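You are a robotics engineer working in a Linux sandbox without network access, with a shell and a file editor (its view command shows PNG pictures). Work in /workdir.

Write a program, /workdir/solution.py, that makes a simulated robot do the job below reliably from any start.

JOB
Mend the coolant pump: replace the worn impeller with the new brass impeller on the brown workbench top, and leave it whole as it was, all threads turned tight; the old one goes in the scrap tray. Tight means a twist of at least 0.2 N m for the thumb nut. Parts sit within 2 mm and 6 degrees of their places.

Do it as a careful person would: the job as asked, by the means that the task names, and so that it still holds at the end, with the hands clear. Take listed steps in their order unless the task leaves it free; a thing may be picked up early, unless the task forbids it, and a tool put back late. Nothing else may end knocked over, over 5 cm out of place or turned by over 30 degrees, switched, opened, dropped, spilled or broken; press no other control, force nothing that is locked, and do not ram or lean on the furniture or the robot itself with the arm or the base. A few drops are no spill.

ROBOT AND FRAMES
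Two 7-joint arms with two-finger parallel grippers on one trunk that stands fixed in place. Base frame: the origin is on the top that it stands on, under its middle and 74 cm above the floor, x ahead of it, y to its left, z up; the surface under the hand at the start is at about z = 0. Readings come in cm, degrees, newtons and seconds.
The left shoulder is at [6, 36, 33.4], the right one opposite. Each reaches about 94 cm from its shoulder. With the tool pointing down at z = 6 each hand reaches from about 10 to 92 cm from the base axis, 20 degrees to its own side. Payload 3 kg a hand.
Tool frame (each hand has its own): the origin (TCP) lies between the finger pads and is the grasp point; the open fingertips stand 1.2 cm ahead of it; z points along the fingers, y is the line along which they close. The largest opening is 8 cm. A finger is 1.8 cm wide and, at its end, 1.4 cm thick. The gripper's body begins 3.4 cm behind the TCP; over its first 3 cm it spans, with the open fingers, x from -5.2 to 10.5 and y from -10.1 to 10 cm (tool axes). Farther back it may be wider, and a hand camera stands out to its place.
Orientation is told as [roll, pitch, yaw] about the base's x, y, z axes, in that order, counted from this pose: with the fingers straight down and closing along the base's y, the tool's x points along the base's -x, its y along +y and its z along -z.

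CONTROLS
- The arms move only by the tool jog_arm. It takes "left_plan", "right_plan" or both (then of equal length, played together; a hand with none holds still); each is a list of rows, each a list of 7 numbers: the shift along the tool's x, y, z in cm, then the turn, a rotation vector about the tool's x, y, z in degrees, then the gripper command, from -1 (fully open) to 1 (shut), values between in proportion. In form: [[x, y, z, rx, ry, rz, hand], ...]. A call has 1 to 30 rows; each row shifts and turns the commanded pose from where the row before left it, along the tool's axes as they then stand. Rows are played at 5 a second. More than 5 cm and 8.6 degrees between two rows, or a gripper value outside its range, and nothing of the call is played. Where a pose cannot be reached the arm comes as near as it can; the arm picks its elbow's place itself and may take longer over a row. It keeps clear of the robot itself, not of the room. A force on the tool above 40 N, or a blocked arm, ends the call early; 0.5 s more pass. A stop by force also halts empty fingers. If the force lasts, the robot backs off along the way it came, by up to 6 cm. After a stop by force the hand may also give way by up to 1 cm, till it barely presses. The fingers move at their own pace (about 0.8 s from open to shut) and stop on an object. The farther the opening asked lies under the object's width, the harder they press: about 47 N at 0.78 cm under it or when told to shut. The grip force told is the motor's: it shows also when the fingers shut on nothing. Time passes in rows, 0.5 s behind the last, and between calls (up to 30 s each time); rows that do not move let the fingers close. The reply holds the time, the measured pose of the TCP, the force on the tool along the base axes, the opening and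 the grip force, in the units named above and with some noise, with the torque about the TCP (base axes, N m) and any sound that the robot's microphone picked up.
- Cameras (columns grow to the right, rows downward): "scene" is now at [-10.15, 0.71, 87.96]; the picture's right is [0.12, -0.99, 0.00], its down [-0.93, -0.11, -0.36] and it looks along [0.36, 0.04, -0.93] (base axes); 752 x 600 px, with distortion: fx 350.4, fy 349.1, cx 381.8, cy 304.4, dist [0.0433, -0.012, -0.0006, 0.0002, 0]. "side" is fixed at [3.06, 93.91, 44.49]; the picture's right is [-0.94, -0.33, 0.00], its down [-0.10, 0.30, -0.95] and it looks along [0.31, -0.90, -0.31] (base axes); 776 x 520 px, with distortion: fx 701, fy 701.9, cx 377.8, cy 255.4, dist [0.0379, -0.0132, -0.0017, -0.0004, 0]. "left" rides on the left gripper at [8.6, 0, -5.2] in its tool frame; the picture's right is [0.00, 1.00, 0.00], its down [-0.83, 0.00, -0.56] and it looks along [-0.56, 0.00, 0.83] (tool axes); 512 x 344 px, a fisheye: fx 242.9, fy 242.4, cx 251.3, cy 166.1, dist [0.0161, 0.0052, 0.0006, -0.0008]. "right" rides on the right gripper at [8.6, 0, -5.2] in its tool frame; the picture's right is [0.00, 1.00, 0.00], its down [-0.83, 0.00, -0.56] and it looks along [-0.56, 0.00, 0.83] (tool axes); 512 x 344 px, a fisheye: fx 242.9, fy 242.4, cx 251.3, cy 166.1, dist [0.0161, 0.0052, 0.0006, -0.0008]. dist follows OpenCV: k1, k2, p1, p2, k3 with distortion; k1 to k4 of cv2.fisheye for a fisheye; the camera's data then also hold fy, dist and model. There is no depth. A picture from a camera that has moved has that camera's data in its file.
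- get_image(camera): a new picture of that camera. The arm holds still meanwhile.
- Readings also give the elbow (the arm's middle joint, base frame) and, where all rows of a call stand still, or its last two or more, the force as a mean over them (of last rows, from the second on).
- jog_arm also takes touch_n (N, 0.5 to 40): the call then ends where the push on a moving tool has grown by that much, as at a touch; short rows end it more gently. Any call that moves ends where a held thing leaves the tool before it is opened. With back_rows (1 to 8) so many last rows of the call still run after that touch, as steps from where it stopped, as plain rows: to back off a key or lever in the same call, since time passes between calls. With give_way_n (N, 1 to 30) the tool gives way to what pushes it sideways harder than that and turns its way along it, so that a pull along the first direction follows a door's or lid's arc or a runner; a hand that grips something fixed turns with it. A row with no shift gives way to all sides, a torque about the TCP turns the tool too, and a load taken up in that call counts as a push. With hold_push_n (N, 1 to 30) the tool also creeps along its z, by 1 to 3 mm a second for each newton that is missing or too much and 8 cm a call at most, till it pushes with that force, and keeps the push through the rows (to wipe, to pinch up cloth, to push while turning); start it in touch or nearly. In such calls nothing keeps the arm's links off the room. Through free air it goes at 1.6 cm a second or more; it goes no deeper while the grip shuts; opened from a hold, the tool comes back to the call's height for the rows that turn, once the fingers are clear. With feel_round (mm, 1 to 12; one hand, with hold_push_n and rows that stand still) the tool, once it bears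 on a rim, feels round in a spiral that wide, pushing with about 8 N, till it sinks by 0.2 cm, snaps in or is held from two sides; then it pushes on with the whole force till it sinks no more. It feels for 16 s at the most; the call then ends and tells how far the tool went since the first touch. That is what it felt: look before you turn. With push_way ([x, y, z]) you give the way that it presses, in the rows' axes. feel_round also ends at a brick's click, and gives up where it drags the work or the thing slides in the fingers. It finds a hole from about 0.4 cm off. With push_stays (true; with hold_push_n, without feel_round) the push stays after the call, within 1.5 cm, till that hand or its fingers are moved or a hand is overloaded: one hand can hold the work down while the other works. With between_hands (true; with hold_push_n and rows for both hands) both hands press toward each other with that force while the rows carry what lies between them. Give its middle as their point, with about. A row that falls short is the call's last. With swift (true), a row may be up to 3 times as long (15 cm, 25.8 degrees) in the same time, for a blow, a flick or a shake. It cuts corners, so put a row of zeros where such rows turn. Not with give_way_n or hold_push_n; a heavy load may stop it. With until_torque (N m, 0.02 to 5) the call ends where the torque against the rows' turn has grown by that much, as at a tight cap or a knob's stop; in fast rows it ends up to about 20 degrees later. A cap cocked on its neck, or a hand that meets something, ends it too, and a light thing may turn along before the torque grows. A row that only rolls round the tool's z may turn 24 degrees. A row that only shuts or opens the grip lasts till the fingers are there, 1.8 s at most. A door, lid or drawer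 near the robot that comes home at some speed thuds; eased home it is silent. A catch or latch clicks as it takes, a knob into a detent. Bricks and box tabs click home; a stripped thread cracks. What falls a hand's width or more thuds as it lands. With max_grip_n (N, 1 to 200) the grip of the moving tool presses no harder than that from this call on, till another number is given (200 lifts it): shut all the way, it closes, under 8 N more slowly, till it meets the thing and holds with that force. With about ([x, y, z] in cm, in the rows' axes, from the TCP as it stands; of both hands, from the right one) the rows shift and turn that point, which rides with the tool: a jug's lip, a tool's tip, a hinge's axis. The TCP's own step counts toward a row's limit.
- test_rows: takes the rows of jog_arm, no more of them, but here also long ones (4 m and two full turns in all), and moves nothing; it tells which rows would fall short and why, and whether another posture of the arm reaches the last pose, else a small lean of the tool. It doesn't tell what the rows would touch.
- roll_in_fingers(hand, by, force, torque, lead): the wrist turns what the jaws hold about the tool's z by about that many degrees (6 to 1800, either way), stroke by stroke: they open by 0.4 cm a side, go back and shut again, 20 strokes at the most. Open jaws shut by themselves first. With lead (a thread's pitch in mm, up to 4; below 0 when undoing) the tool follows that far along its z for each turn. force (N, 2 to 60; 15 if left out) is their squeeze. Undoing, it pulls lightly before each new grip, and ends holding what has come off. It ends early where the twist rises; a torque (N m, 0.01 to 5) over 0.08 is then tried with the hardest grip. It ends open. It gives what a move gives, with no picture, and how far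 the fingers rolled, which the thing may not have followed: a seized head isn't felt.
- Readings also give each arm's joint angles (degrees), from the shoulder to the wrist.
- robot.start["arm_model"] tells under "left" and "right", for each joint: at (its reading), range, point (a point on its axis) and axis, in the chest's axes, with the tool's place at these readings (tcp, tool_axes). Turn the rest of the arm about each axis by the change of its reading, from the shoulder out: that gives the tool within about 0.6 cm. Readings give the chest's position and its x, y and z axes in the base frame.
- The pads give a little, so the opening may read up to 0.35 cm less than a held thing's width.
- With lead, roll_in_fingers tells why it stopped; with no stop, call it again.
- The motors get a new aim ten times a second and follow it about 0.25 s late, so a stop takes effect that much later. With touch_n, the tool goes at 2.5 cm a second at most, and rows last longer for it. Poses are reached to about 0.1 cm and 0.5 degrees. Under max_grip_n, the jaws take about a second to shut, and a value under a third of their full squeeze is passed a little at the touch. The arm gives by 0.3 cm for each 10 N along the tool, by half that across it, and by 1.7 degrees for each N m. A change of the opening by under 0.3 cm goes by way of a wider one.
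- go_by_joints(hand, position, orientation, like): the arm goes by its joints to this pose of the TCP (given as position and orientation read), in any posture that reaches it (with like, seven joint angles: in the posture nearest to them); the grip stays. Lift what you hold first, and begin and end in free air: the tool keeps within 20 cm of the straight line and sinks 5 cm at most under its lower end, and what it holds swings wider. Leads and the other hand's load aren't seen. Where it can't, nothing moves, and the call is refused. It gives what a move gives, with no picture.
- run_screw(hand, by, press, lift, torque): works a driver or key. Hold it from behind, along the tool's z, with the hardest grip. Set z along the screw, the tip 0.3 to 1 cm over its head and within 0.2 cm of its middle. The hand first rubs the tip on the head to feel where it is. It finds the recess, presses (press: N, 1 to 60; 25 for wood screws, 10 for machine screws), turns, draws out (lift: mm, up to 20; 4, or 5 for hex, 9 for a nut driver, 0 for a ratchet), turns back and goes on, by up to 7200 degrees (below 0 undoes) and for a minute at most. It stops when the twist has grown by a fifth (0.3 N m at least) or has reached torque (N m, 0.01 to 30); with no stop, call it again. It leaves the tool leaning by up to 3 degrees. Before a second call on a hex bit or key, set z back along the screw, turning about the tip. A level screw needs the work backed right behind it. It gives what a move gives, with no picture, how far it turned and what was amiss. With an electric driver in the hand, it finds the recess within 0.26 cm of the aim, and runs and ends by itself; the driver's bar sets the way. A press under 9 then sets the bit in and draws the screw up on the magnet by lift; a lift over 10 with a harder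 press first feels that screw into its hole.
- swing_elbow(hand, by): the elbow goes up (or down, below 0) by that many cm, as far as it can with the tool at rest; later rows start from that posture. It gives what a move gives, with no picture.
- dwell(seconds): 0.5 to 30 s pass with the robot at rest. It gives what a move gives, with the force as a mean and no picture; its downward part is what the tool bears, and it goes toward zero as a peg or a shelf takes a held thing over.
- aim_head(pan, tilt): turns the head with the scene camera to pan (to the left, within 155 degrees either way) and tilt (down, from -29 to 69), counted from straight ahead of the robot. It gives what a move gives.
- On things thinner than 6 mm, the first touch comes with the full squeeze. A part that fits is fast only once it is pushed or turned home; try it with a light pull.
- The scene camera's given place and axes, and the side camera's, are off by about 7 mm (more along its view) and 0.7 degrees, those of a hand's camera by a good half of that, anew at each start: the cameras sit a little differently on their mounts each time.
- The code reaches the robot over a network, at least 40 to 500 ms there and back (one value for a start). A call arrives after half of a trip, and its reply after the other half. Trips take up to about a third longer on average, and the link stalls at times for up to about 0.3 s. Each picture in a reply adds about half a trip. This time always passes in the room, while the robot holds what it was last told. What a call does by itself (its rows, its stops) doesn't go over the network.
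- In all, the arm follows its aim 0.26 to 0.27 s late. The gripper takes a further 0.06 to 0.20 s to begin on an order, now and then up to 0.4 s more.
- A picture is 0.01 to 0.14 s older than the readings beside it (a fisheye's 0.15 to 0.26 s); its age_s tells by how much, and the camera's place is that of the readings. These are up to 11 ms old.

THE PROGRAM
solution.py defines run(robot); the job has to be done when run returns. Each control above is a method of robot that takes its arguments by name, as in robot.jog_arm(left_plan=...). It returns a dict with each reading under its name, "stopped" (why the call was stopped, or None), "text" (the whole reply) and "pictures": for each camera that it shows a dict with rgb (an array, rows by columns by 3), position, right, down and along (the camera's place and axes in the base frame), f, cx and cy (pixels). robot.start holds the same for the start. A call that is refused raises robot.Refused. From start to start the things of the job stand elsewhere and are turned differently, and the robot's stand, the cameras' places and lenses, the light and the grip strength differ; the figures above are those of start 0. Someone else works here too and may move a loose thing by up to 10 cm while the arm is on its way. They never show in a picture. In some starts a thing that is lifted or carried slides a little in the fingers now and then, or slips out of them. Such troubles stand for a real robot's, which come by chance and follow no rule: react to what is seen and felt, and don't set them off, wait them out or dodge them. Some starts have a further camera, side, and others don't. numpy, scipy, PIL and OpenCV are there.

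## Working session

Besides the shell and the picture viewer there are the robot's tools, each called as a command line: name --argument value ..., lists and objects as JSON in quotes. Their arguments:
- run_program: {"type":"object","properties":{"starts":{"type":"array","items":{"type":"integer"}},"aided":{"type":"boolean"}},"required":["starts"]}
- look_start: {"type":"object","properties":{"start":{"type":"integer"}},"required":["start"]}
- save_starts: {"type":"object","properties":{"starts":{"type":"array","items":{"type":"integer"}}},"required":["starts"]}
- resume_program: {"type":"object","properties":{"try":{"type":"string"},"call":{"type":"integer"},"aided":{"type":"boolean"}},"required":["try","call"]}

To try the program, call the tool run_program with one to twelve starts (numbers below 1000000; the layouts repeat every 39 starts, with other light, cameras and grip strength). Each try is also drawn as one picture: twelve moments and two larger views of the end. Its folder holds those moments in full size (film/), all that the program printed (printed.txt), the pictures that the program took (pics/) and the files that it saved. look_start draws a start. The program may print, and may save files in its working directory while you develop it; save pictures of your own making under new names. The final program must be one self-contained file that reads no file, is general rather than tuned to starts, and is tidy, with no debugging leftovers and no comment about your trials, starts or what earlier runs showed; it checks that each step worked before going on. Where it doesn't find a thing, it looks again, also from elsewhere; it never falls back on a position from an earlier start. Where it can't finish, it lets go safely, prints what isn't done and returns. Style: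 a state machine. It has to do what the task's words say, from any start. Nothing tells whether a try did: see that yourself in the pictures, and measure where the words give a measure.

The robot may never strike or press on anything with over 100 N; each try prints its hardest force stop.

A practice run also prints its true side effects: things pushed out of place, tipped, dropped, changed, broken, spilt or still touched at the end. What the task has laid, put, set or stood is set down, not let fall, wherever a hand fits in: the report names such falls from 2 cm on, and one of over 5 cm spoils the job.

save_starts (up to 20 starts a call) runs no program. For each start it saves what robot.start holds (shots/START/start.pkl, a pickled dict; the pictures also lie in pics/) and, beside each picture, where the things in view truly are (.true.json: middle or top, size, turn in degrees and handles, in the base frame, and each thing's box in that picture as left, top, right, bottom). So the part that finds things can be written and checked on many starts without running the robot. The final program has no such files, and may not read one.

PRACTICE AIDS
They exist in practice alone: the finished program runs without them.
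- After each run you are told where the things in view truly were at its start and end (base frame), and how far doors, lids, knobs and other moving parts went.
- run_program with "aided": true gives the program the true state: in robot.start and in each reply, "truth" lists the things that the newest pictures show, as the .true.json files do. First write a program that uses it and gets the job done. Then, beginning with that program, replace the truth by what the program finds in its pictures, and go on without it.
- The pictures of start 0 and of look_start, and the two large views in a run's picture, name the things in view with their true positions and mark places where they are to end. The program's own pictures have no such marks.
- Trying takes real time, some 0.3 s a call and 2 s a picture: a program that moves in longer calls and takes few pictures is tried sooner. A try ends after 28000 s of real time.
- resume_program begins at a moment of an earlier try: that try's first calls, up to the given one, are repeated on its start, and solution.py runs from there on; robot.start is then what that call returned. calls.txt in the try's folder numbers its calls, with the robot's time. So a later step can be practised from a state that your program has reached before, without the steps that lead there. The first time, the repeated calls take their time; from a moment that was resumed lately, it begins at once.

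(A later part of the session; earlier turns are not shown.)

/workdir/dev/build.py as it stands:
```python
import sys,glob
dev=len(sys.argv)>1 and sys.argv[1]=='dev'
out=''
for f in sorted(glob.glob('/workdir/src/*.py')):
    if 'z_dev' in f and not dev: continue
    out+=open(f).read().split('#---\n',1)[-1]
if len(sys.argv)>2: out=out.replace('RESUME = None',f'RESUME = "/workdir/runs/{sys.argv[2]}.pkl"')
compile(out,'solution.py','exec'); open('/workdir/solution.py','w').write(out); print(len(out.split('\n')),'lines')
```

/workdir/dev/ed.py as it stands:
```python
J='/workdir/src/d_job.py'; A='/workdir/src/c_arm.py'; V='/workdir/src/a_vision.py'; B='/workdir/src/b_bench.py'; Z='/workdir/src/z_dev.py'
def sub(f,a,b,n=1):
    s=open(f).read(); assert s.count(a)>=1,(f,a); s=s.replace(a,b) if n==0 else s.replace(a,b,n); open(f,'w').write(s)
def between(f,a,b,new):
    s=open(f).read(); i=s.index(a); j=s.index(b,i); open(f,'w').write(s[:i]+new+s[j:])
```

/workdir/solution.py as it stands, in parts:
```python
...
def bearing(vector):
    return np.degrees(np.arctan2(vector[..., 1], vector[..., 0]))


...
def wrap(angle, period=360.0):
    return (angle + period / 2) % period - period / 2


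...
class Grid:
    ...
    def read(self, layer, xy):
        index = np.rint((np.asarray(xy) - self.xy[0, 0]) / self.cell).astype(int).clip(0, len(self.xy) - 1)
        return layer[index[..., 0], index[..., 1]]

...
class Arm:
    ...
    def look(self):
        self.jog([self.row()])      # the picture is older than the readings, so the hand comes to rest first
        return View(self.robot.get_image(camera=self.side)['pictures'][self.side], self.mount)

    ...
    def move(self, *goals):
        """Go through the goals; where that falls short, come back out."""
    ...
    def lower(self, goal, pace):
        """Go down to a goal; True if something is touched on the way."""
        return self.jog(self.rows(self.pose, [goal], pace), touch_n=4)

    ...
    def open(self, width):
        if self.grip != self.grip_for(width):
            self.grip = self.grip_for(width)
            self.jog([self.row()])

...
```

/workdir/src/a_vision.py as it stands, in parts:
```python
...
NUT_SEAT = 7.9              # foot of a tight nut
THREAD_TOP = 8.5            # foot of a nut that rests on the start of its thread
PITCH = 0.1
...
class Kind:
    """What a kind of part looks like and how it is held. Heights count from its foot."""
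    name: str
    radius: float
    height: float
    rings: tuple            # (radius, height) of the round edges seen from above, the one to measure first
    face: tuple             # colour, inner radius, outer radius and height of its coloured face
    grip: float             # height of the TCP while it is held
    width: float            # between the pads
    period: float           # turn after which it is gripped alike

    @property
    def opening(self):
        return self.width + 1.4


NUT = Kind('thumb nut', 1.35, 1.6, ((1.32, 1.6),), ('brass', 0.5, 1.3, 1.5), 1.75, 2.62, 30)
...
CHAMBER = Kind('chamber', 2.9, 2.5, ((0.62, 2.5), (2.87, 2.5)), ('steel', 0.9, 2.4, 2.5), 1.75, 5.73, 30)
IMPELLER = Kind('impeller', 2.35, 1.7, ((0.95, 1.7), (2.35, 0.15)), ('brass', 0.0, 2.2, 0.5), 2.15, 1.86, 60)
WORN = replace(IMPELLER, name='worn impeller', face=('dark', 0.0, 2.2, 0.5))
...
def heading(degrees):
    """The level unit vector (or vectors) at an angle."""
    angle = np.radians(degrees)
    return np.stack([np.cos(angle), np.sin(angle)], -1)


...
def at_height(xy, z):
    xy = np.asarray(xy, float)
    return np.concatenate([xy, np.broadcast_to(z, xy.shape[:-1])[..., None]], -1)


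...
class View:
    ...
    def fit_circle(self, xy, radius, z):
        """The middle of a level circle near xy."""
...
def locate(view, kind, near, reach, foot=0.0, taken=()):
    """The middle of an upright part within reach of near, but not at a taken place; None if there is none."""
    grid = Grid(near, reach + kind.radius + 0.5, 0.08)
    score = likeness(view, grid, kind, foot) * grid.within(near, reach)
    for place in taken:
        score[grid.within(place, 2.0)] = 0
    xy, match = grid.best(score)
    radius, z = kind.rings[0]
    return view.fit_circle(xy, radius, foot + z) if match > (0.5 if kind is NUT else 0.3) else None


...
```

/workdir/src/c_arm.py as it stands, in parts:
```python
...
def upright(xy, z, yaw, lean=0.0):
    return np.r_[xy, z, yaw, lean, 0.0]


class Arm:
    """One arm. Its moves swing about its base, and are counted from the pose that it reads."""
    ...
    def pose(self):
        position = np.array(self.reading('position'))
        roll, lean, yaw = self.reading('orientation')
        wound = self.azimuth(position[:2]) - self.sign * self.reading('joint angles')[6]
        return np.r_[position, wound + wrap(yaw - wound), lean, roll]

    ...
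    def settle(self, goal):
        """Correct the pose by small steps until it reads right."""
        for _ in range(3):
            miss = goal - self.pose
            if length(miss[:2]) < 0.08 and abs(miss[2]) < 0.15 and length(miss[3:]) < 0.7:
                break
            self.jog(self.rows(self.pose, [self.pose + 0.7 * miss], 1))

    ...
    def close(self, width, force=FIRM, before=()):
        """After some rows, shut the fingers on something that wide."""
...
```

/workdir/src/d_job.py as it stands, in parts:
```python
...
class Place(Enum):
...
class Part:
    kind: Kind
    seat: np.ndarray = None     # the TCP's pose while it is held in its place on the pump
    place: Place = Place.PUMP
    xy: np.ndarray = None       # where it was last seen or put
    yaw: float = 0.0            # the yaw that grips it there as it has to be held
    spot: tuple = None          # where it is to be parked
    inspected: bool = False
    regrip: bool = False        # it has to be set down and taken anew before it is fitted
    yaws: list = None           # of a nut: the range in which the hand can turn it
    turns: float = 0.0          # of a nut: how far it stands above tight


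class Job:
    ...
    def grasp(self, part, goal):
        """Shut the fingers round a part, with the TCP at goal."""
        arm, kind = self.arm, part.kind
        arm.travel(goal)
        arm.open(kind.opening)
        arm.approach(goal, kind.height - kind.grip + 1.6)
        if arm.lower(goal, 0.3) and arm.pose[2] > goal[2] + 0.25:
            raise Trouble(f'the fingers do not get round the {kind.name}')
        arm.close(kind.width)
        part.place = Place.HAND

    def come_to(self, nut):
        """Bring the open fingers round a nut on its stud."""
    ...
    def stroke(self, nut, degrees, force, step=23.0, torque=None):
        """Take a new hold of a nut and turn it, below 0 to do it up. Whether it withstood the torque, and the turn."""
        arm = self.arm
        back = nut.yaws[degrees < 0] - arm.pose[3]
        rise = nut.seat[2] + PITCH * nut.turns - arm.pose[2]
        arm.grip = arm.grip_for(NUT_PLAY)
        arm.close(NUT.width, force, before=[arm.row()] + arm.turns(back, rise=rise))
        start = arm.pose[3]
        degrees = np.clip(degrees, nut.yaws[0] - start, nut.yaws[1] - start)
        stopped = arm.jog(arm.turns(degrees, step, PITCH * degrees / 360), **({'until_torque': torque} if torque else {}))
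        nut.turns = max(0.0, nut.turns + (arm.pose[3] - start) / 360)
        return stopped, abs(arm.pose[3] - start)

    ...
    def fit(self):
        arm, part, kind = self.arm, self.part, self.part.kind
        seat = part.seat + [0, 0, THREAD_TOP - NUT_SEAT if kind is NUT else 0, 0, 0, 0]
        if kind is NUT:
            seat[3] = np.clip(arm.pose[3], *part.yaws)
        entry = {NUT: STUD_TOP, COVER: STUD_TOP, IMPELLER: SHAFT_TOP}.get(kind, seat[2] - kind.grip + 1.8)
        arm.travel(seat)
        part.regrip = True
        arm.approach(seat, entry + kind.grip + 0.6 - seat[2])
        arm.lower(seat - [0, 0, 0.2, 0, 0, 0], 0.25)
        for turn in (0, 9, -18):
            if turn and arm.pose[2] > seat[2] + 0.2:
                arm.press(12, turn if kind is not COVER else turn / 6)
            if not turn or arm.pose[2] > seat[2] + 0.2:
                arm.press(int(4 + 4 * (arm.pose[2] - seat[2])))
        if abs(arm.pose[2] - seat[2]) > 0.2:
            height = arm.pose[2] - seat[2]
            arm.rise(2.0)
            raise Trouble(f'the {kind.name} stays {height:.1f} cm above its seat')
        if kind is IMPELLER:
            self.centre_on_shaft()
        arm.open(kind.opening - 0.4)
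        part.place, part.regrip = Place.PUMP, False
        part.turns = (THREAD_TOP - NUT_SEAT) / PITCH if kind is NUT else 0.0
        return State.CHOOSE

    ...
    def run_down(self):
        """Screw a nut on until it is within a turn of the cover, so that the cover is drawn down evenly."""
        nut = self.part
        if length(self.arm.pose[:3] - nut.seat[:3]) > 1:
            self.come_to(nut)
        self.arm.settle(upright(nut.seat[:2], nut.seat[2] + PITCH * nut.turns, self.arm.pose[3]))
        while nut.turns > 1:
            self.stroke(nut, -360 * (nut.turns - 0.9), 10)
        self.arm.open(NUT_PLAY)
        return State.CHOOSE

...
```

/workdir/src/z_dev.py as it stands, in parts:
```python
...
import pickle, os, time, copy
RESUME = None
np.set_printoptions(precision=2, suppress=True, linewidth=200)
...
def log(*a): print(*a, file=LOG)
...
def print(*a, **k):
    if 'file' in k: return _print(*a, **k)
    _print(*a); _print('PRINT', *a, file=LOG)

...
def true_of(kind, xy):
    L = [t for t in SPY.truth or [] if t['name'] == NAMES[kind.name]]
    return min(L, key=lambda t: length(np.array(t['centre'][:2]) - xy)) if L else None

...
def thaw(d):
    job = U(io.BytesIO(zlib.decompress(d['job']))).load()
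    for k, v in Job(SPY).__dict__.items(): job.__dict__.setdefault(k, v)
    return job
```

```bash
cd /workdir/dev; python - <<'E'
from ed import *
sub(V,"((0.95, 1.7), (2.35, 0.15))","((0.55, 1.7), (2.35, 0.15))")
sub(V,"""    radius, z = kind.rings[0]
    return view.fit_circle(xy, radius, foot + z) if match > (0.5 if kind is NUT else 0.3) else None""",
"""    if match < (0.5 if kind is NUT else 0.35):
        return None
    return np.mean([view.fit_circle(xy, radius, foot + z) for radius, z in kind.rings], 0)""")
sub(V,"seen from above, the one to measure first","seen from above")
sub(J,"back = nut.yaws[degrees < 0] - arm.pose[3]","back = nut.yaws[0 if degrees > 0 else 1] - arm.pose[3]")
sub(J,"        self.arm.settle(upright(nut.seat[:2], nut.seat[2] + PITCH * nut.turns, self.arm.pose[3]))\n","")
sub(J,"""        arm.close(kind.width)
        part.place = Place.HAND
""","""        arm.close(kind.width)
        miss = arm.pose - goal
        part.place, part.hold = Place.HAND, (miss[:2] @ heading(goal[3]), miss[2])
""")
sub(J,"    inspected: bool = False\n","    hold: tuple = (0.0, 0.0)    # how far ahead of and above its usual place the TCP holds it\n    inspected: bool = False\n")
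sub(J,"""        seat = part.seat + [0, 0, THREAD_TOP - NUT_SEAT if kind is NUT else 0, 0, 0, 0]
        if kind is NUT:
            seat[3] = np.clip(arm.pose[3], *part.yaws)
""","""        seat = part.seat.copy()
        if kind is NUT:
            seat[2:4] = THREAD_TOP + NUT.grip, np.clip(arm.pose[3], *part.yaws)
        seat[:3] += at_height(part.hold[0] * heading(seat[3]), part.hold[1])
""")
sub(Z,"    for k, v in Job(SPY).__dict__.items(): job.__dict__.setdefault(k, v)\n","""    for k, v in Job(SPY).__dict__.items(): job.__dict__.setdefault(k, v)
    for a in (job.arm, job.other):
        for k, v in Arm(SPY, a.side).__dict__.items(): a.__dict__.setdefault(k, v)
        a.reply = SPY.start
""")
E
cd ..; python dev/build.py dev 020_start0/s0355; sed -n 353,357p runs/020_start0/calls.txt
```

```text
1279 lines
353 702.2 s jog_arm
354 704.0 s jog_arm
355 705.6 s jog_arm
356 706.6 s jog_arm
357 707.6 s jog_arm
```

resume_program --try "020_start0" --call 355 --aided true

```text
start 0: the program ran to its end; ended at 1064 s after 137 calls; force stops 0; side effects: none; picture: runs/021_start0/film.png
truly, at the start (base frame, cm): brass impeller middle [30.7, 31.3, 0.9], turned -89.0 degrees; stage chamber middle [22.5, 20.0, 3.5], turned -90.0 degrees; stage chamber middle [22.5, 20.0, 5.6], turned -90.0 degrees; suction cover middle [22.5, 20.0, 7.9], turned -90.0 degrees; thumb nut middle [22.5, 25.2, 8.7], turned -90.0 degrees; thumb nut middle [22.5, 14.8, 8.7], turned -90.0 degrees; scrap top [20.1, -9.9, 0.4], turned -73.0 degrees; pump leaflet middle [55.4, 18.5, 13.3], turned -87.0 degrees; electric motor middle [59.5, -14.8, 5.6], turned -110.0 degrees; water pump pliers middle [62.9, 69.9, 0.8], turned -98.0 degrees
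truly, at the end (base frame, cm): brass impeller middle [22.5, 20.0, 3.1], turned 150.0 degrees; stage chamber middle [22.5, 20.0, 3.5], turned -90.0 degrees; stage chamber middle [22.5, 20.0, 5.6], turned -91.0 degrees; suction cover middle [22.5, 20.0, 7.9], turned -90.0 degrees; thumb nut middle [22.5, 25.2, 8.6], turned -162.0 degrees; thumb nut middle [22.5, 14.8, 8.7], turned 159.0 degrees; worn impeller middle [20.9, -8.7, 1.3], turned -57.0 degrees; scrap top [20.0, -9.9, 0.4], turned -73.0 degrees
The pump is mended, and the worn impeller lies in the scrap tray.
```

```bash
cd /workdir; grep -E "^==|SEEN|PRINT|ADJ" runs/021_start0/log.txt | cut -c1-130; awk '/== TIGHTEN/{f=1} f{print}' runs/021_start0/log.txt | sed -e 's/ el \[[^]]*\]//' -e 's/stopped in //' | grep -v " test " | cut -c1-150
```

```text
== RUN_DOWN thumb nut call 355 t 0 cpu 1
== PICK thumb nut call 390 t 806.5 cpu 1
SEEN 395 thumb nut 13.5 True err [-0.12 -0.01] yaw -11.6 true [39.0, 3.2, 0.8] 0
== FIT thumb nut call 403 t 826.3 cpu 1
== RUN_DOWN thumb nut call 410 t 838.5 cpu 1
== TIGHTEN None call 425 t 901.2 cpu 1
== FINISH None call 489 t 1056.8 cpu 2
PRINT The pump is mended, and the worn impeller lies in the scrap tray.
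== TIGHTEN None call 425 t 901.2 cpu 1
  427 t903.6 jog_7  [22.37, 25.0, 13.57] [0.3, 0.1, 154.6] F [0.4, -0.3, -0.3] Tz -0.04 gap 3.55 0.0  
  428 t905.5 jog_5 touch=4 [22.49, 25.28, 11.19] [-0.1, -0.3, 154.0] F [-0.4, -0.7, 0.6] Tz 0.06 gap 3.55 0.1  
  429 t906.6 jog_1  [22.54, 25.12, 11.2] [0.2, 0.0, 154.0] F [0.8, 0.1, -0.3] Tz 0.01 gap 3.55 0.0  
  430 t908.5 jog_5 touch=4 [22.52, 25.17, 9.74] [-0.2, 0.1, 154.1] F [0.0, 0.5, 0.2] Tz 0.03 gap 3.55 0.0  
  431 t910.9 jog_5 max_g=60 [22.47, 25.19, 9.76] [-0.3, 0.4, -159.4] F [-0.8, -0.8, 0.7] Tz -0.03 gap 2.57 47.5  
  432 t916.1 jog_22 until=0.08 [22.52, 25.23, 9.74] [-0.1, -0.3, 92.8] F [-1.6, 6.0, 0.2] Tz -0.01 gap 2.57 47.2  
  433 t919.7 jog_7 max_g=60 [22.56, 25.21, 9.7] [-0.2, 0.4, -159.3] F [-0.4, 2.0, 0.5] Tz -0.01 gap 2.57 47.0  
  434 t924.9 jog_22 until=0.08 [22.49, 25.16, 9.65] [-0.1, 0.1, 92.6] F [-0.4, 0.2, -0.3] Tz -0.03 gap 2.57 47.1  
  435 t928.0 jog_7 max_g=60 [22.57, 25.23, 9.81] [-0.2, 0.5, -159.0] F [-1.7, 2.3, 0.2] Tz 0.03 gap 2.57 46.4  
  436 t933.2 jog_22 until=0.08 [22.49, 25.14, 9.78] [-0.2, 0.1, 92.4] F [0.3, 0.1, -0.1] Tz -0.02 gap 2.57 46.9  
  437 t936.4 jog_7 max_g=60 [22.47, 25.2, 9.55] [-0.3, 0.5, -159.0] F [0.0, 4.1, 0.6] Tz 0.03 gap 2.57 46.7  
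  438 t942.5 jog_22 until=0.08 [22.49, 25.23, 9.53] [-0.1, 0.0, 110.0] F [-0.6, 0.2, -0.5] Tz -0.06 gap 2.57 47.0 STOP row 19 (right hand): the torq 
  439 t943.7 jog_1  [22.49, 25.23, 9.52] [-0.1, 0.0, 110.0] F [0.04, -0.06, 0.17] Tz 0.01 gap 3.57 0.0  
  441 t946.1 jog_7  [22.47, 14.72, 13.48] [-0.1, 0.0, 110.0] F [-0.1, -0.3, -1.1] Tz 0.03 gap 3.57 0.1  
  442 t947.9 jog_5 touch=4 [22.48, 14.75, 11.2] [-0.1, 0.0, 110.0] F [0.4, -0.2, 0.4] Tz -0.02 gap 3.57 0.0  
  443 t949.7 jog_5 touch=4 [22.36, 14.67, 9.81] [0.0, 0.0, 110.0] F [1.1, 0.1, 0.3] Tz 0.0 gap 3.57 0.1  
  444 t952.9 jog_9 max_g=60 [22.48, 14.66, 9.81] [0.0, -0.2, -102.0] F [2.5, 0.5, 0.9] Tz 0.02 gap 2.59 46.9  
  445 t961.7 jog_30 until=0.08 [22.46, 14.94, 9.77] [0.0, -0.1, 107.7] F [3.2, 8.1, 0.5] Tz 0.06 gap 2.59 47.4  
  446 t965.7 jog_9 max_g=60 [22.47, 14.65, 9.67] [0.2, -0.2, -102.0] F [2.9, 0.3, -0.3] Tz 0.07 gap 2.58 46.5  
  447 t970.2 jog_30 until=0.08 [22.37, 14.73, 9.64] [0.1, -0.2, -143.5] F [0.2, -1.0, 0.6] Tz 0.02 gap 2.58 46.6 STOP row 9 (right hand): the torqu 
  448 t971.9 jog_1  [22.37, 14.74, 9.64] [0.1, -0.2, -143.5] F [-0.24, 0.13, 0.22] Tz 0.01 gap 3.6 0.1  
  450 t974.5 jog_7  [22.63, 25.02, 13.5] [0.1, 0.0, -159.3] F [0.4, 0.2, 0.3] Tz -0.01 gap 3.6 0.1  
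  451 t976.3 jog_5 touch=4 [22.47, 25.18, 11.17] [0.1, 0.0, -159.3] F [0.3, 0.4, -0.1] Tz -0.01 gap 3.6 0.1  
  452 t978.3 jog_6 touch=4 [22.41, 25.23, 9.62] [-0.4, 0.0, -159.3] F [-0.6, 0.3, 0.6] Tz -0.02 gap 3.6 0.1  
  453 t979.9 jog_3 max_g=60 [22.44, 25.16, 9.73] [-0.3, 0.0, -159.3] F [-1.2, 0.1, -0.5] Tz 0.1 gap 2.58 46.8  
  454 t982.0 jog_30 until=0.32 [22.47, 25.17, 9.72] [-0.1, 0.2, -165.4] F [0.1, 1.1, 0.6] Tz -0.07 gap 2.58 47.3 STOP row 4 (right hand): the torqu 
  455 t983.8 jog_1  [22.47, 25.17, 9.71] [-0.1, 0.2, -165.2] F [-0.08, -0.12, 0.12] Tz 0.02 gap 3.62 0.0  
  457 t986.2 jog_7  [22.45, 14.83, 13.4] [-0.1, 0.2, -165.2] F [0.1, 0.4, 0.0] Tz -0.03 gap 3.62 0.1  
  458 t988.0 jog_5 touch=4 [22.38, 14.71, 11.27] [0.0, -0.3, -165.2] F [-0.6, -0.3, 0.2] Tz -0.02 gap 3.62 0.2  
  459 t990.0 jog_6 touch=4 [22.51, 14.63, 9.68] [-0.1, 0.1, -165.2] F [-0.1, -0.8, -0.7] Tz -0.02 gap 3.62 0.0  
  460 t992.4 jog_5 max_g=60 [22.5, 14.76, 9.76] [0.1, -0.1, -102.1] F [-1.2, -0.9, 0.6] Tz 0.04 gap 2.56 47.2  
  461 t999.2 jog_30 until=0.32 [22.47, 14.78, 9.74] [-0.2, 0.3, -161.9] F [1.9, 4.4, -0.1] Tz 0.14 gap 2.57 46.9  
  462 t1002.6 jog_5 max_g=60 [22.46, 14.66, 9.7] [0.3, 0.1, -102.5] F [-0.5, -1.1, 0.5] Tz 0.06 gap 2.57 46.6  
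  463 t1009.4 jog_30 until=0.32 [22.39, 14.77, 9.69] [0.0, 0.1, -162.4] F [-1.0, 3.4, -0.2] Tz 0.16 gap 2.57 46.8  
  464 t1013.5 jog_5 max_g=60 [22.47, 14.68, 9.57] [0.1, -0.3, -102.4] F [-1.2, 0.5, -0.3] Tz 0.03 gap 2.54 46.7  
  465 t1017.1 jog_30 until=0.32 [22.44, 14.69, 9.57] [0.0, -0.2, -116.5] F [-0.3, 0.2, -0.1] Tz -0.11 gap 2.54 47.5 STOP row 9 (right hand): the torqu
  466 t1018.3 jog_1  [22.44, 14.69, 9.56] [0.0, -0.2, -115.9] F [-0.11, 0.04, -0.25] Tz -0.01 gap 3.58 0.0  
  468 t1021.4 jog_10  [22.54, 25.2, 13.47] [0.2, -0.1, -159.5] F [-0.1, 0.2, 0.2] Tz 0.03 gap 3.58 0.1  
  469 t1023.2 jog_5 touch=4 [22.53, 25.18, 11.21] [0.2, 0.0, -159.4] F [0.5, 0.7, 0.0] Tz -0.01 gap 3.58 0.0  
  470 t1025.2 jog_6 touch=4 [22.45, 25.0, 9.69] [-0.3, 0.0, -159.4] F [1.1, -0.2, 0.1] Tz -0.02 gap 3.58 0.0  
  471 t1026.8 jog_3 max_g=60 [22.4, 25.14, 9.67] [-0.4, 0.0, -158.9] F [-0.8, 2.3, 0.7] Tz -0.01 gap 2.58 47.1  
  472 t1028.0 jog_30 until=0.27 [22.42, 25.15, 9.67] [-0.4, 0.0, -160.7] F [-0.3, 1.6, 0.6] Tz -0.1 gap 2.61 47.3 STOP row 3 (right hand): the torqu 
  473 t1029.2 jog_1  [22.42, 25.15, 9.66] [-0.4, 0.0, -160.1] F [-0.08, 0.14, -0.18] Tz 0.0 gap 3.59 0.0  
  474 t1030.8 jog_4  [22.42, 25.04, 11.38] [-0.4, 0.0, -160.1] F [-1.4, 0.6, -1.0] Tz 0.0 gap 3.59 0.1  
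  475 t1032.2 jog_1  [22.43, 25.04, 11.37] [-0.4, 0.0, -160.1] F [0.07, -0.03, -0.35] Tz -0.02 gap 1.03 0.1  
  476 t1035.0 jog_10 touch=4 [22.42, 25.17, 10.68] [-0.4, 0.0, -160.1] F [-1.1, -0.3, 0.7] Tz 0.04 gap 1.03 0.1 STOP row 10 (right hand): the forc 
  477 t1036.2 jog_2  [22.4, 25.19, 11.66] [0.1, 0.0, -160.0] F [-0.1, -1.0, 0.4] Tz 0.02 gap 1.03 0.0  
  479 t1038.6 jog_7  [22.49, 14.77, 13.57] [0.1, 0.1, -160.1] F [-0.3, 0.0, -1.0] Tz 0.0 gap 1.03 0.1  
  480 t1040.0 jog_1  [22.49, 14.72, 13.56] [-0.2, 0.0, -160.0] F [-0.13, 0.06, 0.06] Tz 0.01 gap 3.6 0.1  
  481 t1041.9 jog_5 touch=4 [22.48, 14.7, 11.03] [-0.1, 0.0, -160.0] F [0.7, 0.4, -1.8] Tz 0.04 gap 3.6 0.1  
  482 t1043.7 jog_5 touch=4 [22.37, 14.77, 9.74] [-0.2, 0.0, -160.0] F [0.2, -0.2, 0.7] Tz -0.02 gap 3.6 0.0  
  483 t1046.0 jog_5 max_g=60 [22.5, 14.71, 9.62] [0.3, -0.1, -102.5] F [1.5, -1.1, 1.5] Tz 0.04 gap 2.55 47.4  
  484 t1048.5 jog_30 until=0.27 [22.49, 14.78, 9.62] [0.4, 0.0, -111.7] F [0.7, 0.7, 1.0] Tz -0.15 gap 2.55 46.9 STOP row 6 (right hand): the torqu 
  485 t1050.0 jog_1  [22.48, 14.78, 9.61] [0.4, -0.1, -111.5] F [0.34, 0.27, 0.46] Tz -0.01 gap 3.58 0.1  
  486 t1051.7 jog_4  [22.52, 14.78, 11.46] [0.4, 0.0, -111.5] F [-1.0, 0.0, 0.5] Tz 0.0 gap 3.58 0.2  
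  487 t1053.0 jog_1  [22.51, 14.78, 11.44] [0.4, -0.1, -111.5] F [0.08, -0.05, -0.16] Tz 0.01 gap 0.93 0.0  
  488 t1055.6 jog_11 touch=4 [22.46, 14.72, 10.7] [0.4, -0.1, -111.5] F [-0.2, -1.1, 0.3] Tz 0.02 gap 0.93 0.0 STOP row 9 (right hand): the force 
  489 t1056.8 jog_2  [22.49, 14.76, 11.76] [0.5, 0.0, -111.5] F [0.2, -0.3, -0.5] Tz 0.02 gap 0.93 0.0  
== FINISH None call 489 t 1056.8 cpu 2
  491 t1062.5 jog_23  [21.82, 12.14, 41.97] [0.4, -0.3, 102.2] F [-0.9, -0.2, 0.5] Tz 0.0 gap 0.93 0.1  
  492 t1063.5 jog_1  [21.59, 12.38, 41.96] [-0.2, 0.2, 102.3] F [-1.4, -0.8, -0.1] Tz 0.0 gap 0.93 0.0  
PRINT The pump is mended, and the worn impeller lies in the scrap tray.
```

View /workdir/runs/021_start0/film.png

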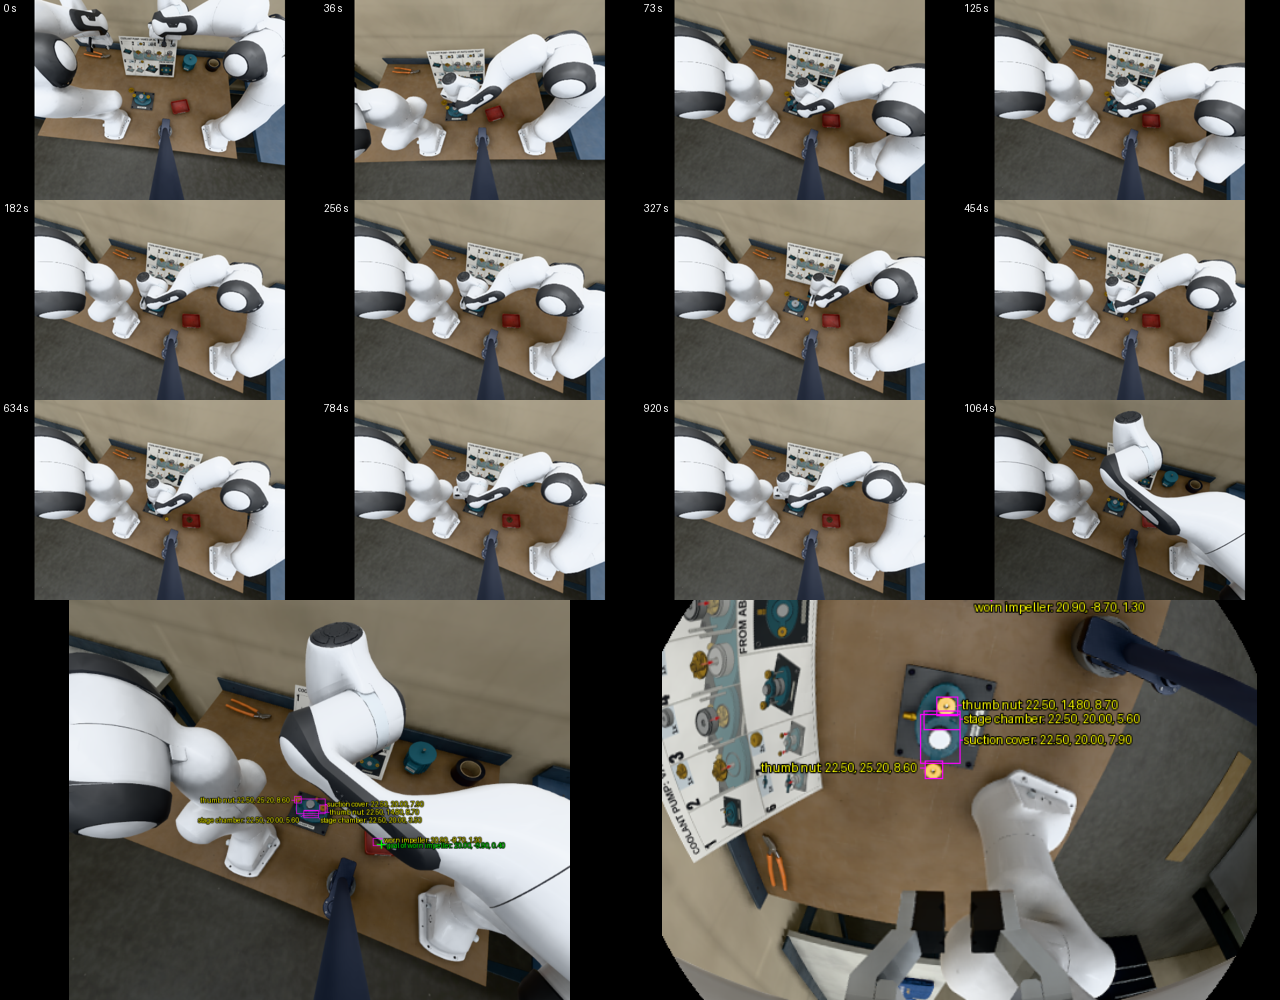

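```bash
cd /workdir; cat >> src/z_dev.py <<'E'


MODE = None
def truth_now(kind):
    arm = JOB.arm; arm.look(); t = true_of(kind, arm.pose[:2])
    if t:
        d = np.array(t['centre']) - arm.pose[:3]
        log('HELD', SPY.n, 'rel', arm.level_axes @ d[:2], round(d[2], 2), 'yaw', round(wrap(t['yaw'] - arm.pose[3]), 1), 'tilt', t['tilt'], t['centre'])
    else: log('HELD', SPY.n, 'unseen')

def juggle(s):
    arm, part = s.arm, s.part
    goal = upright(part.xy, part.kind.grip, arm.pose[3])
    for k in range(7):
        s.cycles = k
        side = goal + np.r_[8 * heading(bearing(arm.base + [25, 0] - goal[:2])), 0, 0, 0, 0]
        arm.move(goal + [0, 0, 11.3, 0, 0, 0], side + [0, 0, 11.3, 0, 0, 0])
        truth_now(part.kind)
        arm.move(goal + [0, 0, 11.3, 0, 0, 0], goal + [0, 0, 1.5, 0, 0, 0])
        arm.lower(goal - [0, 0, 0.8, 0, 0, 0], 0.3)
        arm.open(part.kind.opening); arm.close(part.kind.width)

if MODE == 'juggle':
    _choose = Job.choose
    def choose(s):
        if s.worn is None: s.worn, s.tight, s.juggled = s.new, True, False
        if s.new.place is Place.HAND and not s.juggled:
            s.juggled = True; log('== JUGGLE'); juggle(s)
        return _choose(s)
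    Job.choose = choose
E
cat > dev/build.py <<'E'
import sys,glob
args=sys.argv[1:]; dev=bool(args) and args[0]=='dev'
out=''
for f in sorted(glob.glob('/workdir/src/*.py')):
    if 'z_dev' in f and not dev: continue
    out+=open(f).read().split('#---\n',1)[-1]
for a in args[1:]:
    if '/' in a: out=out.replace('RESUME = None',f'RESUME = "/workdir/runs/{a}.pkl"')
    else: out=out.replace('MODE = None',f'MODE = "{a}"')
compile(out,'solution.py','exec'); open('/workdir/solution.py','w').write(out); print(len(out.split('\n')),'lines')
E
python dev/build.py dev juggle
```

```text
1309 lines
```

run_program --starts '[13,9,10,7,24,30,15,31,21,29,38,2]' --aided true

```text
start 13: the program ran to its end; ended at 236 s after 180 calls; force stops 0; side effects: none; picture: runs/022_start13/film.png
truly, at the start (base frame, cm): brass impeller middle [9.9, 0.1, 0.9], turned 84.0 degrees; stage chamber middle [22.5, -20.0, 3.5], turned -90.0 degrees; stage chamber middle [22.5, -20.0, 5.6], turned -90.0 degrees; suction cover middle [22.5, -20.0, 7.9], turned -90.0 degrees; thumb nut middle [22.5, -14.8, 8.7], turned -90.0 degrees; thumb nut middle [22.5, -25.2, 8.7], turned -90.0 degrees; scrap top [24.6, -38.9, 0.4], turned -79.0 degrees; pump leaflet middle [55.6, -16.4, 13.3], turned -104.0 degrees; scrap tray middle [24.6, -38.9, 1.5], turned -79.0 degrees; electric motor middle [59.5, -54.8, 5.6], turned -110.0 degrees; water pump pliers middle [62.9, 29.9, 0.8], turned -98.0 degrees
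truly, at the end (base frame, cm): brass impeller middle [37.9, -23.3, 0.9], turned 78.0 degrees; stage chamber middle [22.5, -20.0, 3.5], turned -90.0 degrees; stage chamber middle [22.5, -20.0, 5.6], turned -90.0 degrees; suction cover middle [22.5, -20.0, 7.9], turned -90.0 degrees; thumb nut middle [22.5, -14.8, 8.7], turned -90.0 degrees; thumb nut middle [22.5, -25.2, 8.7], turned -90.0 degrees; scrap top [24.6, -38.9, 0.4], turned -79.0 degrees; pump leaflet middle [55.6, -16.4, 13.3], turned -104.0 degrees
scrap: neither arm reaches the scrap tray
scrap: neither arm reaches the scrap tray
scrap: neither arm reaches the scrap tray
scrap: neither arm reaches the scrap tray
scrap: stopped in row 9 (right hand): the held thing left the tool; the commanded pose is now the measured one
Not done: the worn impeller is not in the scrap tray

start 9: the program ran to its end; ended at 175 s after 151 calls; force stops 0; side effects: none; picture: runs/022_start9/film.png
truly, at the start (base frame, cm): brass impeller middle [9.4, -8.1, 0.9], turned 28.0 degrees; stage chamber middle [30.0, -19.5, 3.5], turned -45.0 degrees; stage chamber middle [30.0, -19.5, 5.6], turned -45.0 degrees; suction cover middle [30.0, -19.5, 7.9], turned -45.0 degrees; thumb nut middle [26.4, -15.8, 8.7], turned -45.0 degrees; thumb nut middle [33.7, -23.1, 8.7], turned -45.0 degrees; scrap top [41.1, -35.6, 0.4], turned -14.0 degrees; pump leaflet middle [43.4, 0.2, 13.3], turned -35.0 degrees; electric motor middle [80.8, -17.9, 5.6], turned -65.0 degrees; scrap tray middle [41.1, -35.6, 1.5], turned -14.0 degrees
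truly, at the end (base frame, cm): brass impeller middle [8.5, -7.2, 0.9], turned 72.0 degrees; stage chamber middle [30.0, -19.5, 3.5], turned -45.0 degrees; stage chamber middle [30.0, -19.5, 5.6], turned -45.0 degrees; suction cover middle [30.0, -19.5, 7.9], turned -45.0 degrees; thumb nut middle [26.4, -15.8, 8.7], turned -45.0 degrees; thumb nut middle [33.7, -23.1, 8.7], turned -45.0 degrees; scrap top [41.1, -35.6, 0.4], turned -14.0 degrees; pump leaflet middle [43.4, 0.2, 13.3], turned -35.0 degrees
choose: stopped in row 9 (left hand): the held thing left the tool; the commanded pose is now the measured one
scrap: stopped in row 14 (left hand): the held thing left the tool; the commanded pose is now the measured one
pick: the impeller is out of reach
pick: the impeller is out of reach
pick: the impeller is out of reach
pick: the impeller is out of reach
pick: the impeller is out of reach
Not done: the worn impeller is not in the scrap tray

start 10: the program ran to its end; ended at 230 s after 134 calls; force stops 0; side effects: none; picture: runs/022_start10/film.png
truly, at the start (base frame, cm): brass impeller middle [10.6, -5.3, 0.9], turned -42.0 degrees; stage chamber middle [30.1, -19.4, 3.5], turned -45.0 degrees; stage chamber middle [30.1, -19.4, 5.6], turned -45.0 degrees; suction cover middle [30.1, -19.4, 7.9], turned -45.0 degrees; thumb nut middle [26.4, -15.8, 8.7], turned -45.0 degrees; thumb nut middle [33.7, -23.1, 8.7], turned -45.0 degrees; scrap top [43.1, -37.7, 0.4], turned -17.0 degrees; pump leaflet middle [43.7, 5.5, 13.3], turned -28.0 degrees; electric motor middle [80.8, -17.9, 5.6], turned -65.0 degrees; scrap tray middle [43.1, -37.7, 1.5], turned -17.0 degrees
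truly, at the end (base frame, cm): brass impeller middle [42.6, -36.7, 1.3], turned -33.0 degrees; stage chamber middle [30.1, -19.4, 3.5], turned -45.0 degrees; stage chamber middle [30.1, -19.4, 5.6], turned -45.0 degrees; suction cover middle [30.1, -19.4, 7.9], turned -45.0 degrees; thumb nut middle [26.4, -15.8, 8.7], turned -45.0 degrees; thumb nut middle [33.7, -23.1, 8.7], turned -45.0 degrees; scrap top [43.2, -37.7, 0.4], turned -17.0 degrees; pump leaflet middle [43.7, 5.5, 13.3], turned -28.0 degrees
scrap: the scrap tray is not where it was
scrap: the scrap tray is not where it was
worn one not seen in the tray
The pump is mended, and the worn impeller lies in the scrap tray.

start 7: the program ran to its end; ended at 237 s after 164 calls; force stops 0; side effects: none; picture: runs/022_start7/film.png
truly, at the start (base frame, cm): brass impeller middle [9.7, -12.1, 0.9], turned 138.0 degrees; stage chamber middle [22.5, -10.0, 3.5], turned -90.0 degrees; stage chamber middle [22.5, -10.0, 5.6], turned -90.0 degrees; suction cover middle [22.5, -10.0, 7.9], turned -90.0 degrees; thumb nut middle [22.5, -4.8, 8.7], turned -90.0 degrees; thumb nut middle [22.5, -15.2, 8.7], turned -90.0 degrees; scrap top [26.9, -37.5, 0.4], turned -72.0 degrees; pump leaflet middle [56.8, -1.4, 13.3], turned -78.0 degrees; scrap tray middle [26.9, -37.5, 1.5], turned -72.0 degrees; electric motor middle [59.5, -44.8, 5.6], turned -110.0 degrees
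truly, at the end (base frame, cm): brass impeller middle [34.9, -2.8, 0.9], turned 133.0 degrees; stage chamber middle [22.5, -10.0, 3.5], turned -90.0 degrees; stage chamber middle [22.5, -10.0, 5.6], turned -90.0 degrees; suction cover middle [22.5, -10.0, 7.9], turned -90.0 degrees; thumb nut middle [22.5, -4.8, 8.7], turned -90.0 degrees; thumb nut middle [22.5, -15.2, 8.7], turned -90.0 degrees; scrap top [26.9, -37.5, 0.4], turned -72.0 degrees; pump leaflet middle [56.8, -1.4, 13.3], turned -78.0 degrees
pick: the fingers do not get round the impeller
scrap: neither arm reaches the scrap tray
scrap: the right hand does not reach [ 35. -11.  42.  71.]
scrap: the right hand does not reach [ 35. -11.  42.  71.]
scrap: the right hand does not reach [ 35. -11.  42.  71.]
scrap: the right hand does not reach [ 35. -11.  42.  71.]
Not done: the worn impeller is not in the scrap tray

start 24: the program ran to its end; ended at 222 s after 141 calls; force stops 0; side effects: none; picture: runs/022_start24/film.png
truly, at the start (base frame, cm): brass impeller middle [11.0, -20.3, 0.9], turned 155.0 degrees; stage chamber middle [30.0, -19.5, 3.5], turned -45.0 degrees; stage chamber middle [30.0, -19.5, 5.6], turned -45.0 degrees; suction cover middle [30.0, -19.5, 7.9], turned -45.0 degrees; thumb nut middle [26.4, -15.8, 8.7], turned -45.0 degrees; thumb nut middle [33.7, -23.1, 8.7], turned -45.0 degrees; scrap top [48.3, -40.7, 0.4], turned -35.0 degrees; pump leaflet middle [52.9, 4.4, 13.3], turned -28.0 degrees; scrap tray middle [48.3, -40.7, 1.5], turned -35.0 degrees; electric motor middle [80.8, -17.9, 5.6], turned -65.0 degrees
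truly, at the end (base frame, cm): brass impeller middle [48.1, -40.3, 1.3], turned 119.0 degrees; stage chamber middle [30.0, -19.5, 3.5], turned -45.0 degrees; stage chamber middle [30.0, -19.5, 5.6], turned -45.0 degrees; suction cover middle [30.0, -19.5, 7.9], turned -45.0 degrees; thumb nut middle [26.4, -15.8, 8.7], turned -45.0 degrees; thumb nut middle [33.7, -23.1, 8.7], turned -45.0 degrees; scrap top [48.3, -40.7, 0.4], turned -35.0 degrees; pump leaflet middle [52.9, 4.4, 13.3], turned -28.0 degrees
The pump is mended, and the worn impeller lies in the scrap tray.

start 30: the program ran to its end; ended at 238 s after 148 calls; force stops 0; side effects: none; picture: runs/022_start30/film.png
truly, at the start (base frame, cm): brass impeller middle [18.0, 1.4, 0.9], turned 120.0 degrees; stage chamber middle [30.0, -19.5, 3.5], turned -45.0 degrees; stage chamber middle [30.0, -19.5, 5.6], turned -45.0 degrees; suction cover middle [30.0, -19.5, 7.9], turned -45.0 degrees; thumb nut middle [26.4, -15.8, 8.7], turned -45.0 degrees; thumb nut middle [33.7, -23.1, 8.7], turned -45.0 degrees; scrap top [59.5, -30.1, 0.4], turned -40.0 degrees; pump leaflet middle [46.4, 5.0, 13.3], turned -29.0 degrees; scrap tray middle [59.5, -30.1, 1.5], turned -40.0 degrees; electric motor middle [80.8, -17.9, 5.6], turned -65.0 degrees
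truly, at the end (base frame, cm): brass impeller middle [22.9, -7.9, 0.9], turned 110.0 degrees; stage chamber middle [30.0, -19.5, 3.5], turned -45.0 degrees; stage chamber middle [30.0, -19.5, 5.6], turned -45.0 degrees; suction cover middle [30.0, -19.5, 7.9], turned -45.0 degrees; thumb nut middle [26.4, -15.8, 8.7], turned -45.0 degrees; thumb nut middle [33.7, -23.1, 8.7], turned -45.0 degrees; scrap top [59.5, -30.1, 0.4], turned -40.0 degrees; pump leaflet middle [46.4, 5.0, 13.3], turned -29.0 degrees
scrap: the scrap tray is not where it was
scrap: the scrap tray is not where it was
scrap: the scrap tray is not where it was
scrap: the scrap tray is not to be seen
scrap: the scrap tray is not where it was
Not done: the worn impeller is not in the scrap tray

start 15: the program ran to its end; ended at 265 s after 161 calls; force stops 0; side effects: none; picture: runs/022_start15/film.png
truly, at the start (base frame, cm): brass impeller middle [19.3, -8.9, 0.9], turned 148.0 degrees; stage chamber middle [30.0, -19.5, 3.5], turned -45.0 degrees; stage chamber middle [30.0, -19.5, 5.6], turned -45.0 degrees; suction cover middle [30.0, -19.5, 7.9], turned -45.0 degrees; thumb nut middle [26.4, -15.8, 8.7], turned -45.0 degrees; thumb nut middle [33.7, -23.1, 8.7], turned -45.0 degrees; scrap top [57.4, -35.1, 0.4], turned -17.0 degrees; pump leaflet middle [41.8, -0.1, 13.3], turned -29.0 degrees; electric motor middle [80.8, -17.9, 5.6], turned -65.0 degrees; scrap tray middle [57.4, -35.1, 1.5], turned -17.0 degrees
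truly, at the end (base frame, cm): brass impeller middle [57.0, -35.6, 1.3], turned 8.0 degrees; stage chamber middle [30.0, -19.5, 3.5], turned -45.0 degrees; stage chamber middle [30.0, -19.5, 5.6], turned -45.0 degrees; suction cover middle [30.0, -19.5, 7.9], turned -45.0 degrees; thumb nut middle [26.4, -15.8, 8.7], turned -45.0 degrees; thumb nut middle [33.7, -23.1, 8.7], turned -45.0 degrees; scrap top [57.5, -35.2, 0.4], turned -17.0 degrees; pump leaflet middle [41.8, -0.1, 13.3], turned -29.0 degrees
pick: the fingers shut to 0.0 cm instead of 1.86 cm
choose: stopped in row 11 (left hand): the held thing left the tool; the commanded pose is now the measured one
The pump is mended, and the worn impeller lies in the scrap tray.

start 31: the program ran to its end; ended at 249 s after 151 calls; force stops 0; side effects: none; picture: runs/022_start31/film.png
truly, at the start (base frame, cm): brass impeller middle [36.4, 3.6, 0.9], turned 63.0 degrees; stage chamber middle [27.5, -15.0, 3.5], turned -90.0 degrees; stage chamber middle [27.5, -15.0, 5.6], turned -90.0 degrees; suction cover middle [27.5, -15.0, 7.9], turned -90.0 degrees; thumb nut middle [27.5, -9.8, 8.7], turned -90.0 degrees; thumb nut middle [27.5, -20.2, 8.7], turned -90.0 degrees; scrap top [32.5, -45.1, 0.4], turned -98.0 degrees; pump leaflet middle [57.4, -12.4, 13.3], turned -87.0 degrees; scrap tray middle [32.5, -45.1, 1.5], turned -98.0 degrees; electric motor middle [64.5, -49.8, 5.6], turned -110.0 degrees
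truly, at the end (base frame, cm): brass impeller middle [34.2, -46.0, 1.3], turned -79.0 degrees; stage chamber middle [27.5, -15.0, 3.5], turned -90.0 degrees; stage chamber middle [27.5, -15.0, 5.6], turned -90.0 degrees; suction cover middle [27.5, -15.0, 7.9], turned -90.0 degrees; thumb nut middle [27.5, -9.8, 8.7], turned -90.0 degrees; thumb nut middle [27.5, -20.2, 8.7], turned -90.0 degrees; scrap top [32.4, -45.1, 0.4], turned -98.0 degrees; scrap tray middle [32.4, -45.1, 1.5], turned -98.0 degrees; pump leaflet middle [57.4, -12.4, 13.3], turned -87.0 degrees; electric motor middle [64.5, -49.8, 5.6], turned -110.0 degrees
change_arms: the right hand does not get to [31. -2. 42. 83.]
finish: the right hand does not reach [31. -2. 42. 83.]
finish: the right hand does not reach [31. -2. 42. 83.]
finish: the right hand does not reach [31. -2. 42. 83.]
finish: the right hand does not reach [31. -2. 42. 83.]
finish: the right hand does not reach [31. -2. 42. 83.]
Not done:

start 21: the program ran to its end; ended at 295 s after 182 calls; force stops 2, the hardest at 40 N; side effects: none; picture: runs/022_start21/film.png
truly, at the start (base frame, cm): brass impeller middle [37.9, -0.8, 0.9], turned -111.0 degrees; stage chamber middle [27.5, -25.0, 3.5], turned -90.0 degrees; stage chamber middle [27.5, -25.0, 5.6], turned -90.0 degrees; suction cover middle [27.5, -25.0, 7.9], turned -90.0 degrees; thumb nut middle [27.5, -19.8, 8.7], turned -90.0 degrees; thumb nut middle [27.5, -30.2, 8.7], turned -90.0 degrees; scrap top [28.3, -49.3, 0.4], turned -82.0 degrees; pump leaflet middle [60.8, -27.4, 13.3], turned -75.0 degrees; scrap tray middle [28.3, -49.3, 1.5], turned -82.0 degrees; electric motor middle [64.5, -59.8, 5.6], turned -110.0 degrees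; water pump pliers middle [67.9, 24.9, 0.8], turned -98.0 degrees
truly, at the end (base frame, cm): brass impeller middle [30.1, -12.3, 0.9], turned -160.0 degrees; stage chamber middle [27.5, -25.0, 3.5], turned -90.0 degrees; stage chamber middle [27.5, -25.0, 5.6], turned -90.0 degrees; suction cover middle [27.5, -25.0, 7.9], turned -90.0 degrees; thumb nut middle [27.5, -19.8, 8.7], turned -90.0 degrees; thumb nut middle [27.5, -30.2, 8.7], turned -90.0 degrees; scrap top [28.3, -49.3, 0.4], turned -82.0 degrees; pump leaflet middle [60.8, -27.4, 13.3], turned -75.0 degrees
map: the scrap tray is not to be seen
map: the scrap tray is not to be seen
choose: stopped in row 1 (left hand): the force on the tool passed its limit at 40 N (the readings are from after the stop); the commanded pose is now the measured one
pick: something is in the way
pick: the fingers do not get round the impeller
pick: the fingers do not get round the impeller
pick: the fingers do not get round the impeller
pick: the fingers do not get round the impeller
Not done: the worn impeller is not in the scrap tray

start 29: the program ran to its end; ended at 189 s after 126 calls; force stops 1, the hardest at 40 N; side effects: none; picture: runs/022_start29/film.png
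truly, at the start (base frame, cm): brass impeller middle [16.0, -8.8, 0.9], turned 82.0 degrees; stage chamber middle [22.5, -25.0, 3.5], turned -90.0 degrees; stage chamber middle [22.5, -25.0, 5.6], turned -90.0 degrees; suction cover middle [22.5, -25.0, 7.9], turned -90.0 degrees; thumb nut middle [22.5, -19.8, 8.7], turned -90.0 degrees; thumb nut middle [22.5, -30.2, 8.7], turned -90.0 degrees; scrap top [33.2, -56.2, 0.4], turned -79.0 degrees; pump leaflet middle [55.1, -20.5, 13.3], turned -91.0 degrees; scrap tray middle [33.2, -56.2, 1.5], turned -79.0 degrees; electric motor middle [59.5, -59.8, 5.6], turned -110.0 degrees
truly, at the end (base frame, cm): brass impeller middle [32.7, -56.6, 1.3], turned 148.0 degrees; stage chamber middle [22.5, -25.0, 3.5], turned -90.0 degrees; stage chamber middle [22.5, -25.0, 5.6], turned -90.0 degrees; suction cover middle [22.5, -25.0, 7.9], turned -90.0 degrees; thumb nut middle [22.5, -19.8, 8.7], turned -90.0 degrees; thumb nut middle [22.5, -30.2, 8.7], turned -90.0 degrees; scrap top [33.2, -56.2, 0.4], turned -79.0 degrees; pump leaflet middle [55.1, -20.5, 13.3], turned -91.0 degrees
choose: stopped in row 1 (left hand): the force on the tool passed its limit at 40 N (the readings are from after the stop); the commanded pose is now the measured one
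The pump is mended, and the worn impeller lies in the scrap tray.

start 38: the program ran to its end; ended at 258 s after 172 calls; force stops 0; side effects: none; picture: runs/022_start38/film.png
truly, at the start (base frame, cm): brass impeller middle [18.4, -10.9, 0.9], turned -101.0 degrees; stage chamber middle [30.0, -19.5, 3.5], turned -45.0 degrees; stage chamber middle [30.0, -19.5, 5.6], turned -45.0 degrees; suction cover middle [30.0, -19.5, 7.9], turned -45.0 degrees; thumb nut middle [26.4, -15.8, 8.7], turned -45.0 degrees; thumb nut middle [33.7, -23.1, 8.7], turned -45.0 degrees; scrap top [56.4, -35.2, 0.4], turned -76.0 degrees; pump leaflet middle [42.6, 0.0, 13.3], turned -31.0 degrees; electric motor middle [80.8, -17.9, 5.6], turned -65.0 degrees; scrap tray middle [56.4, -35.2, 1.5], turned -76.0 degrees
truly, at the end (base frame, cm): brass impeller middle [56.1, -34.8, 1.3], turned -52.0 degrees; stage chamber middle [30.0, -19.5, 3.5], turned -45.0 degrees; stage chamber middle [30.0, -19.5, 5.6], turned -45.0 degrees; suction cover middle [30.0, -19.5, 7.9], turned -45.0 degrees; thumb nut middle [26.4, -15.8, 8.7], turned -45.0 degrees; thumb nut middle [33.7, -23.1, 8.7], turned -45.0 degrees; scrap top [56.4, -35.3, 0.4], turned -76.0 degrees; pump leaflet middle [42.6, 0.0, 13.3], turned -31.0 degrees; electric motor middle [80.8, -17.9, 5.6], turned -65.0 degrees
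scrap: stopped in row 13 (right hand): the held thing left the tool; the commanded pose is now the measured one
The pump is mended, and the worn impeller lies in the scrap tray.

start 2: the program ran to its end; ended at 92 s after 64 calls; force stops 0; side effects: none; picture: runs/022_start2/film.png
truly, at the start (base frame, cm): brass impeller middle [15.5, 7.5, 0.9], turned 161.0 degrees; stage chamber middle [22.5, -10.0, 3.5], turned -90.0 degrees; stage chamber middle [22.5, -10.0, 5.6], turned -90.0 degrees; suction cover middle [22.5, -10.0, 7.9], turned -90.0 degrees; thumb nut middle [22.5, -4.8, 8.7], turned -90.0 degrees; thumb nut middle [22.5, -15.2, 8.7], turned -90.0 degrees; scrap top [33.4, -30.1, 0.4], turned -55.0 degrees; pump leaflet middle [57.9, -13.3, 13.3], turned -94.0 degrees; electric motor middle [59.5, -44.8, 5.6], turned -110.0 degrees; scrap tray middle [33.4, -30.1, 1.5], turned -55.0 degrees; duct tape middle [62.0, -66.0, 2.4], turned -90.0 degrees
truly, at the end (base frame, cm): brass impeller middle [33.3, -30.0, 1.3], turned 178.0 degrees; stage chamber middle [22.5, -10.0, 3.5], turned -90.0 degrees; stage chamber middle [22.5, -10.0, 5.6], turned -90.0 degrees; suction cover middle [22.5, -10.0, 7.9], turned -90.0 degrees; thumb nut middle [22.5, -4.8, 8.7], turned -90.0 degrees; thumb nut middle [22.5, -15.2, 8.7], turned -90.0 degrees; scrap top [33.4, -30.1, 0.4], turned -55.0 degrees
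choose: the left hand does not get to [  19.   14.   13. -114.]
worn one not seen in the tray
The pump is mended, and the worn impeller lies in the scrap tray.
```

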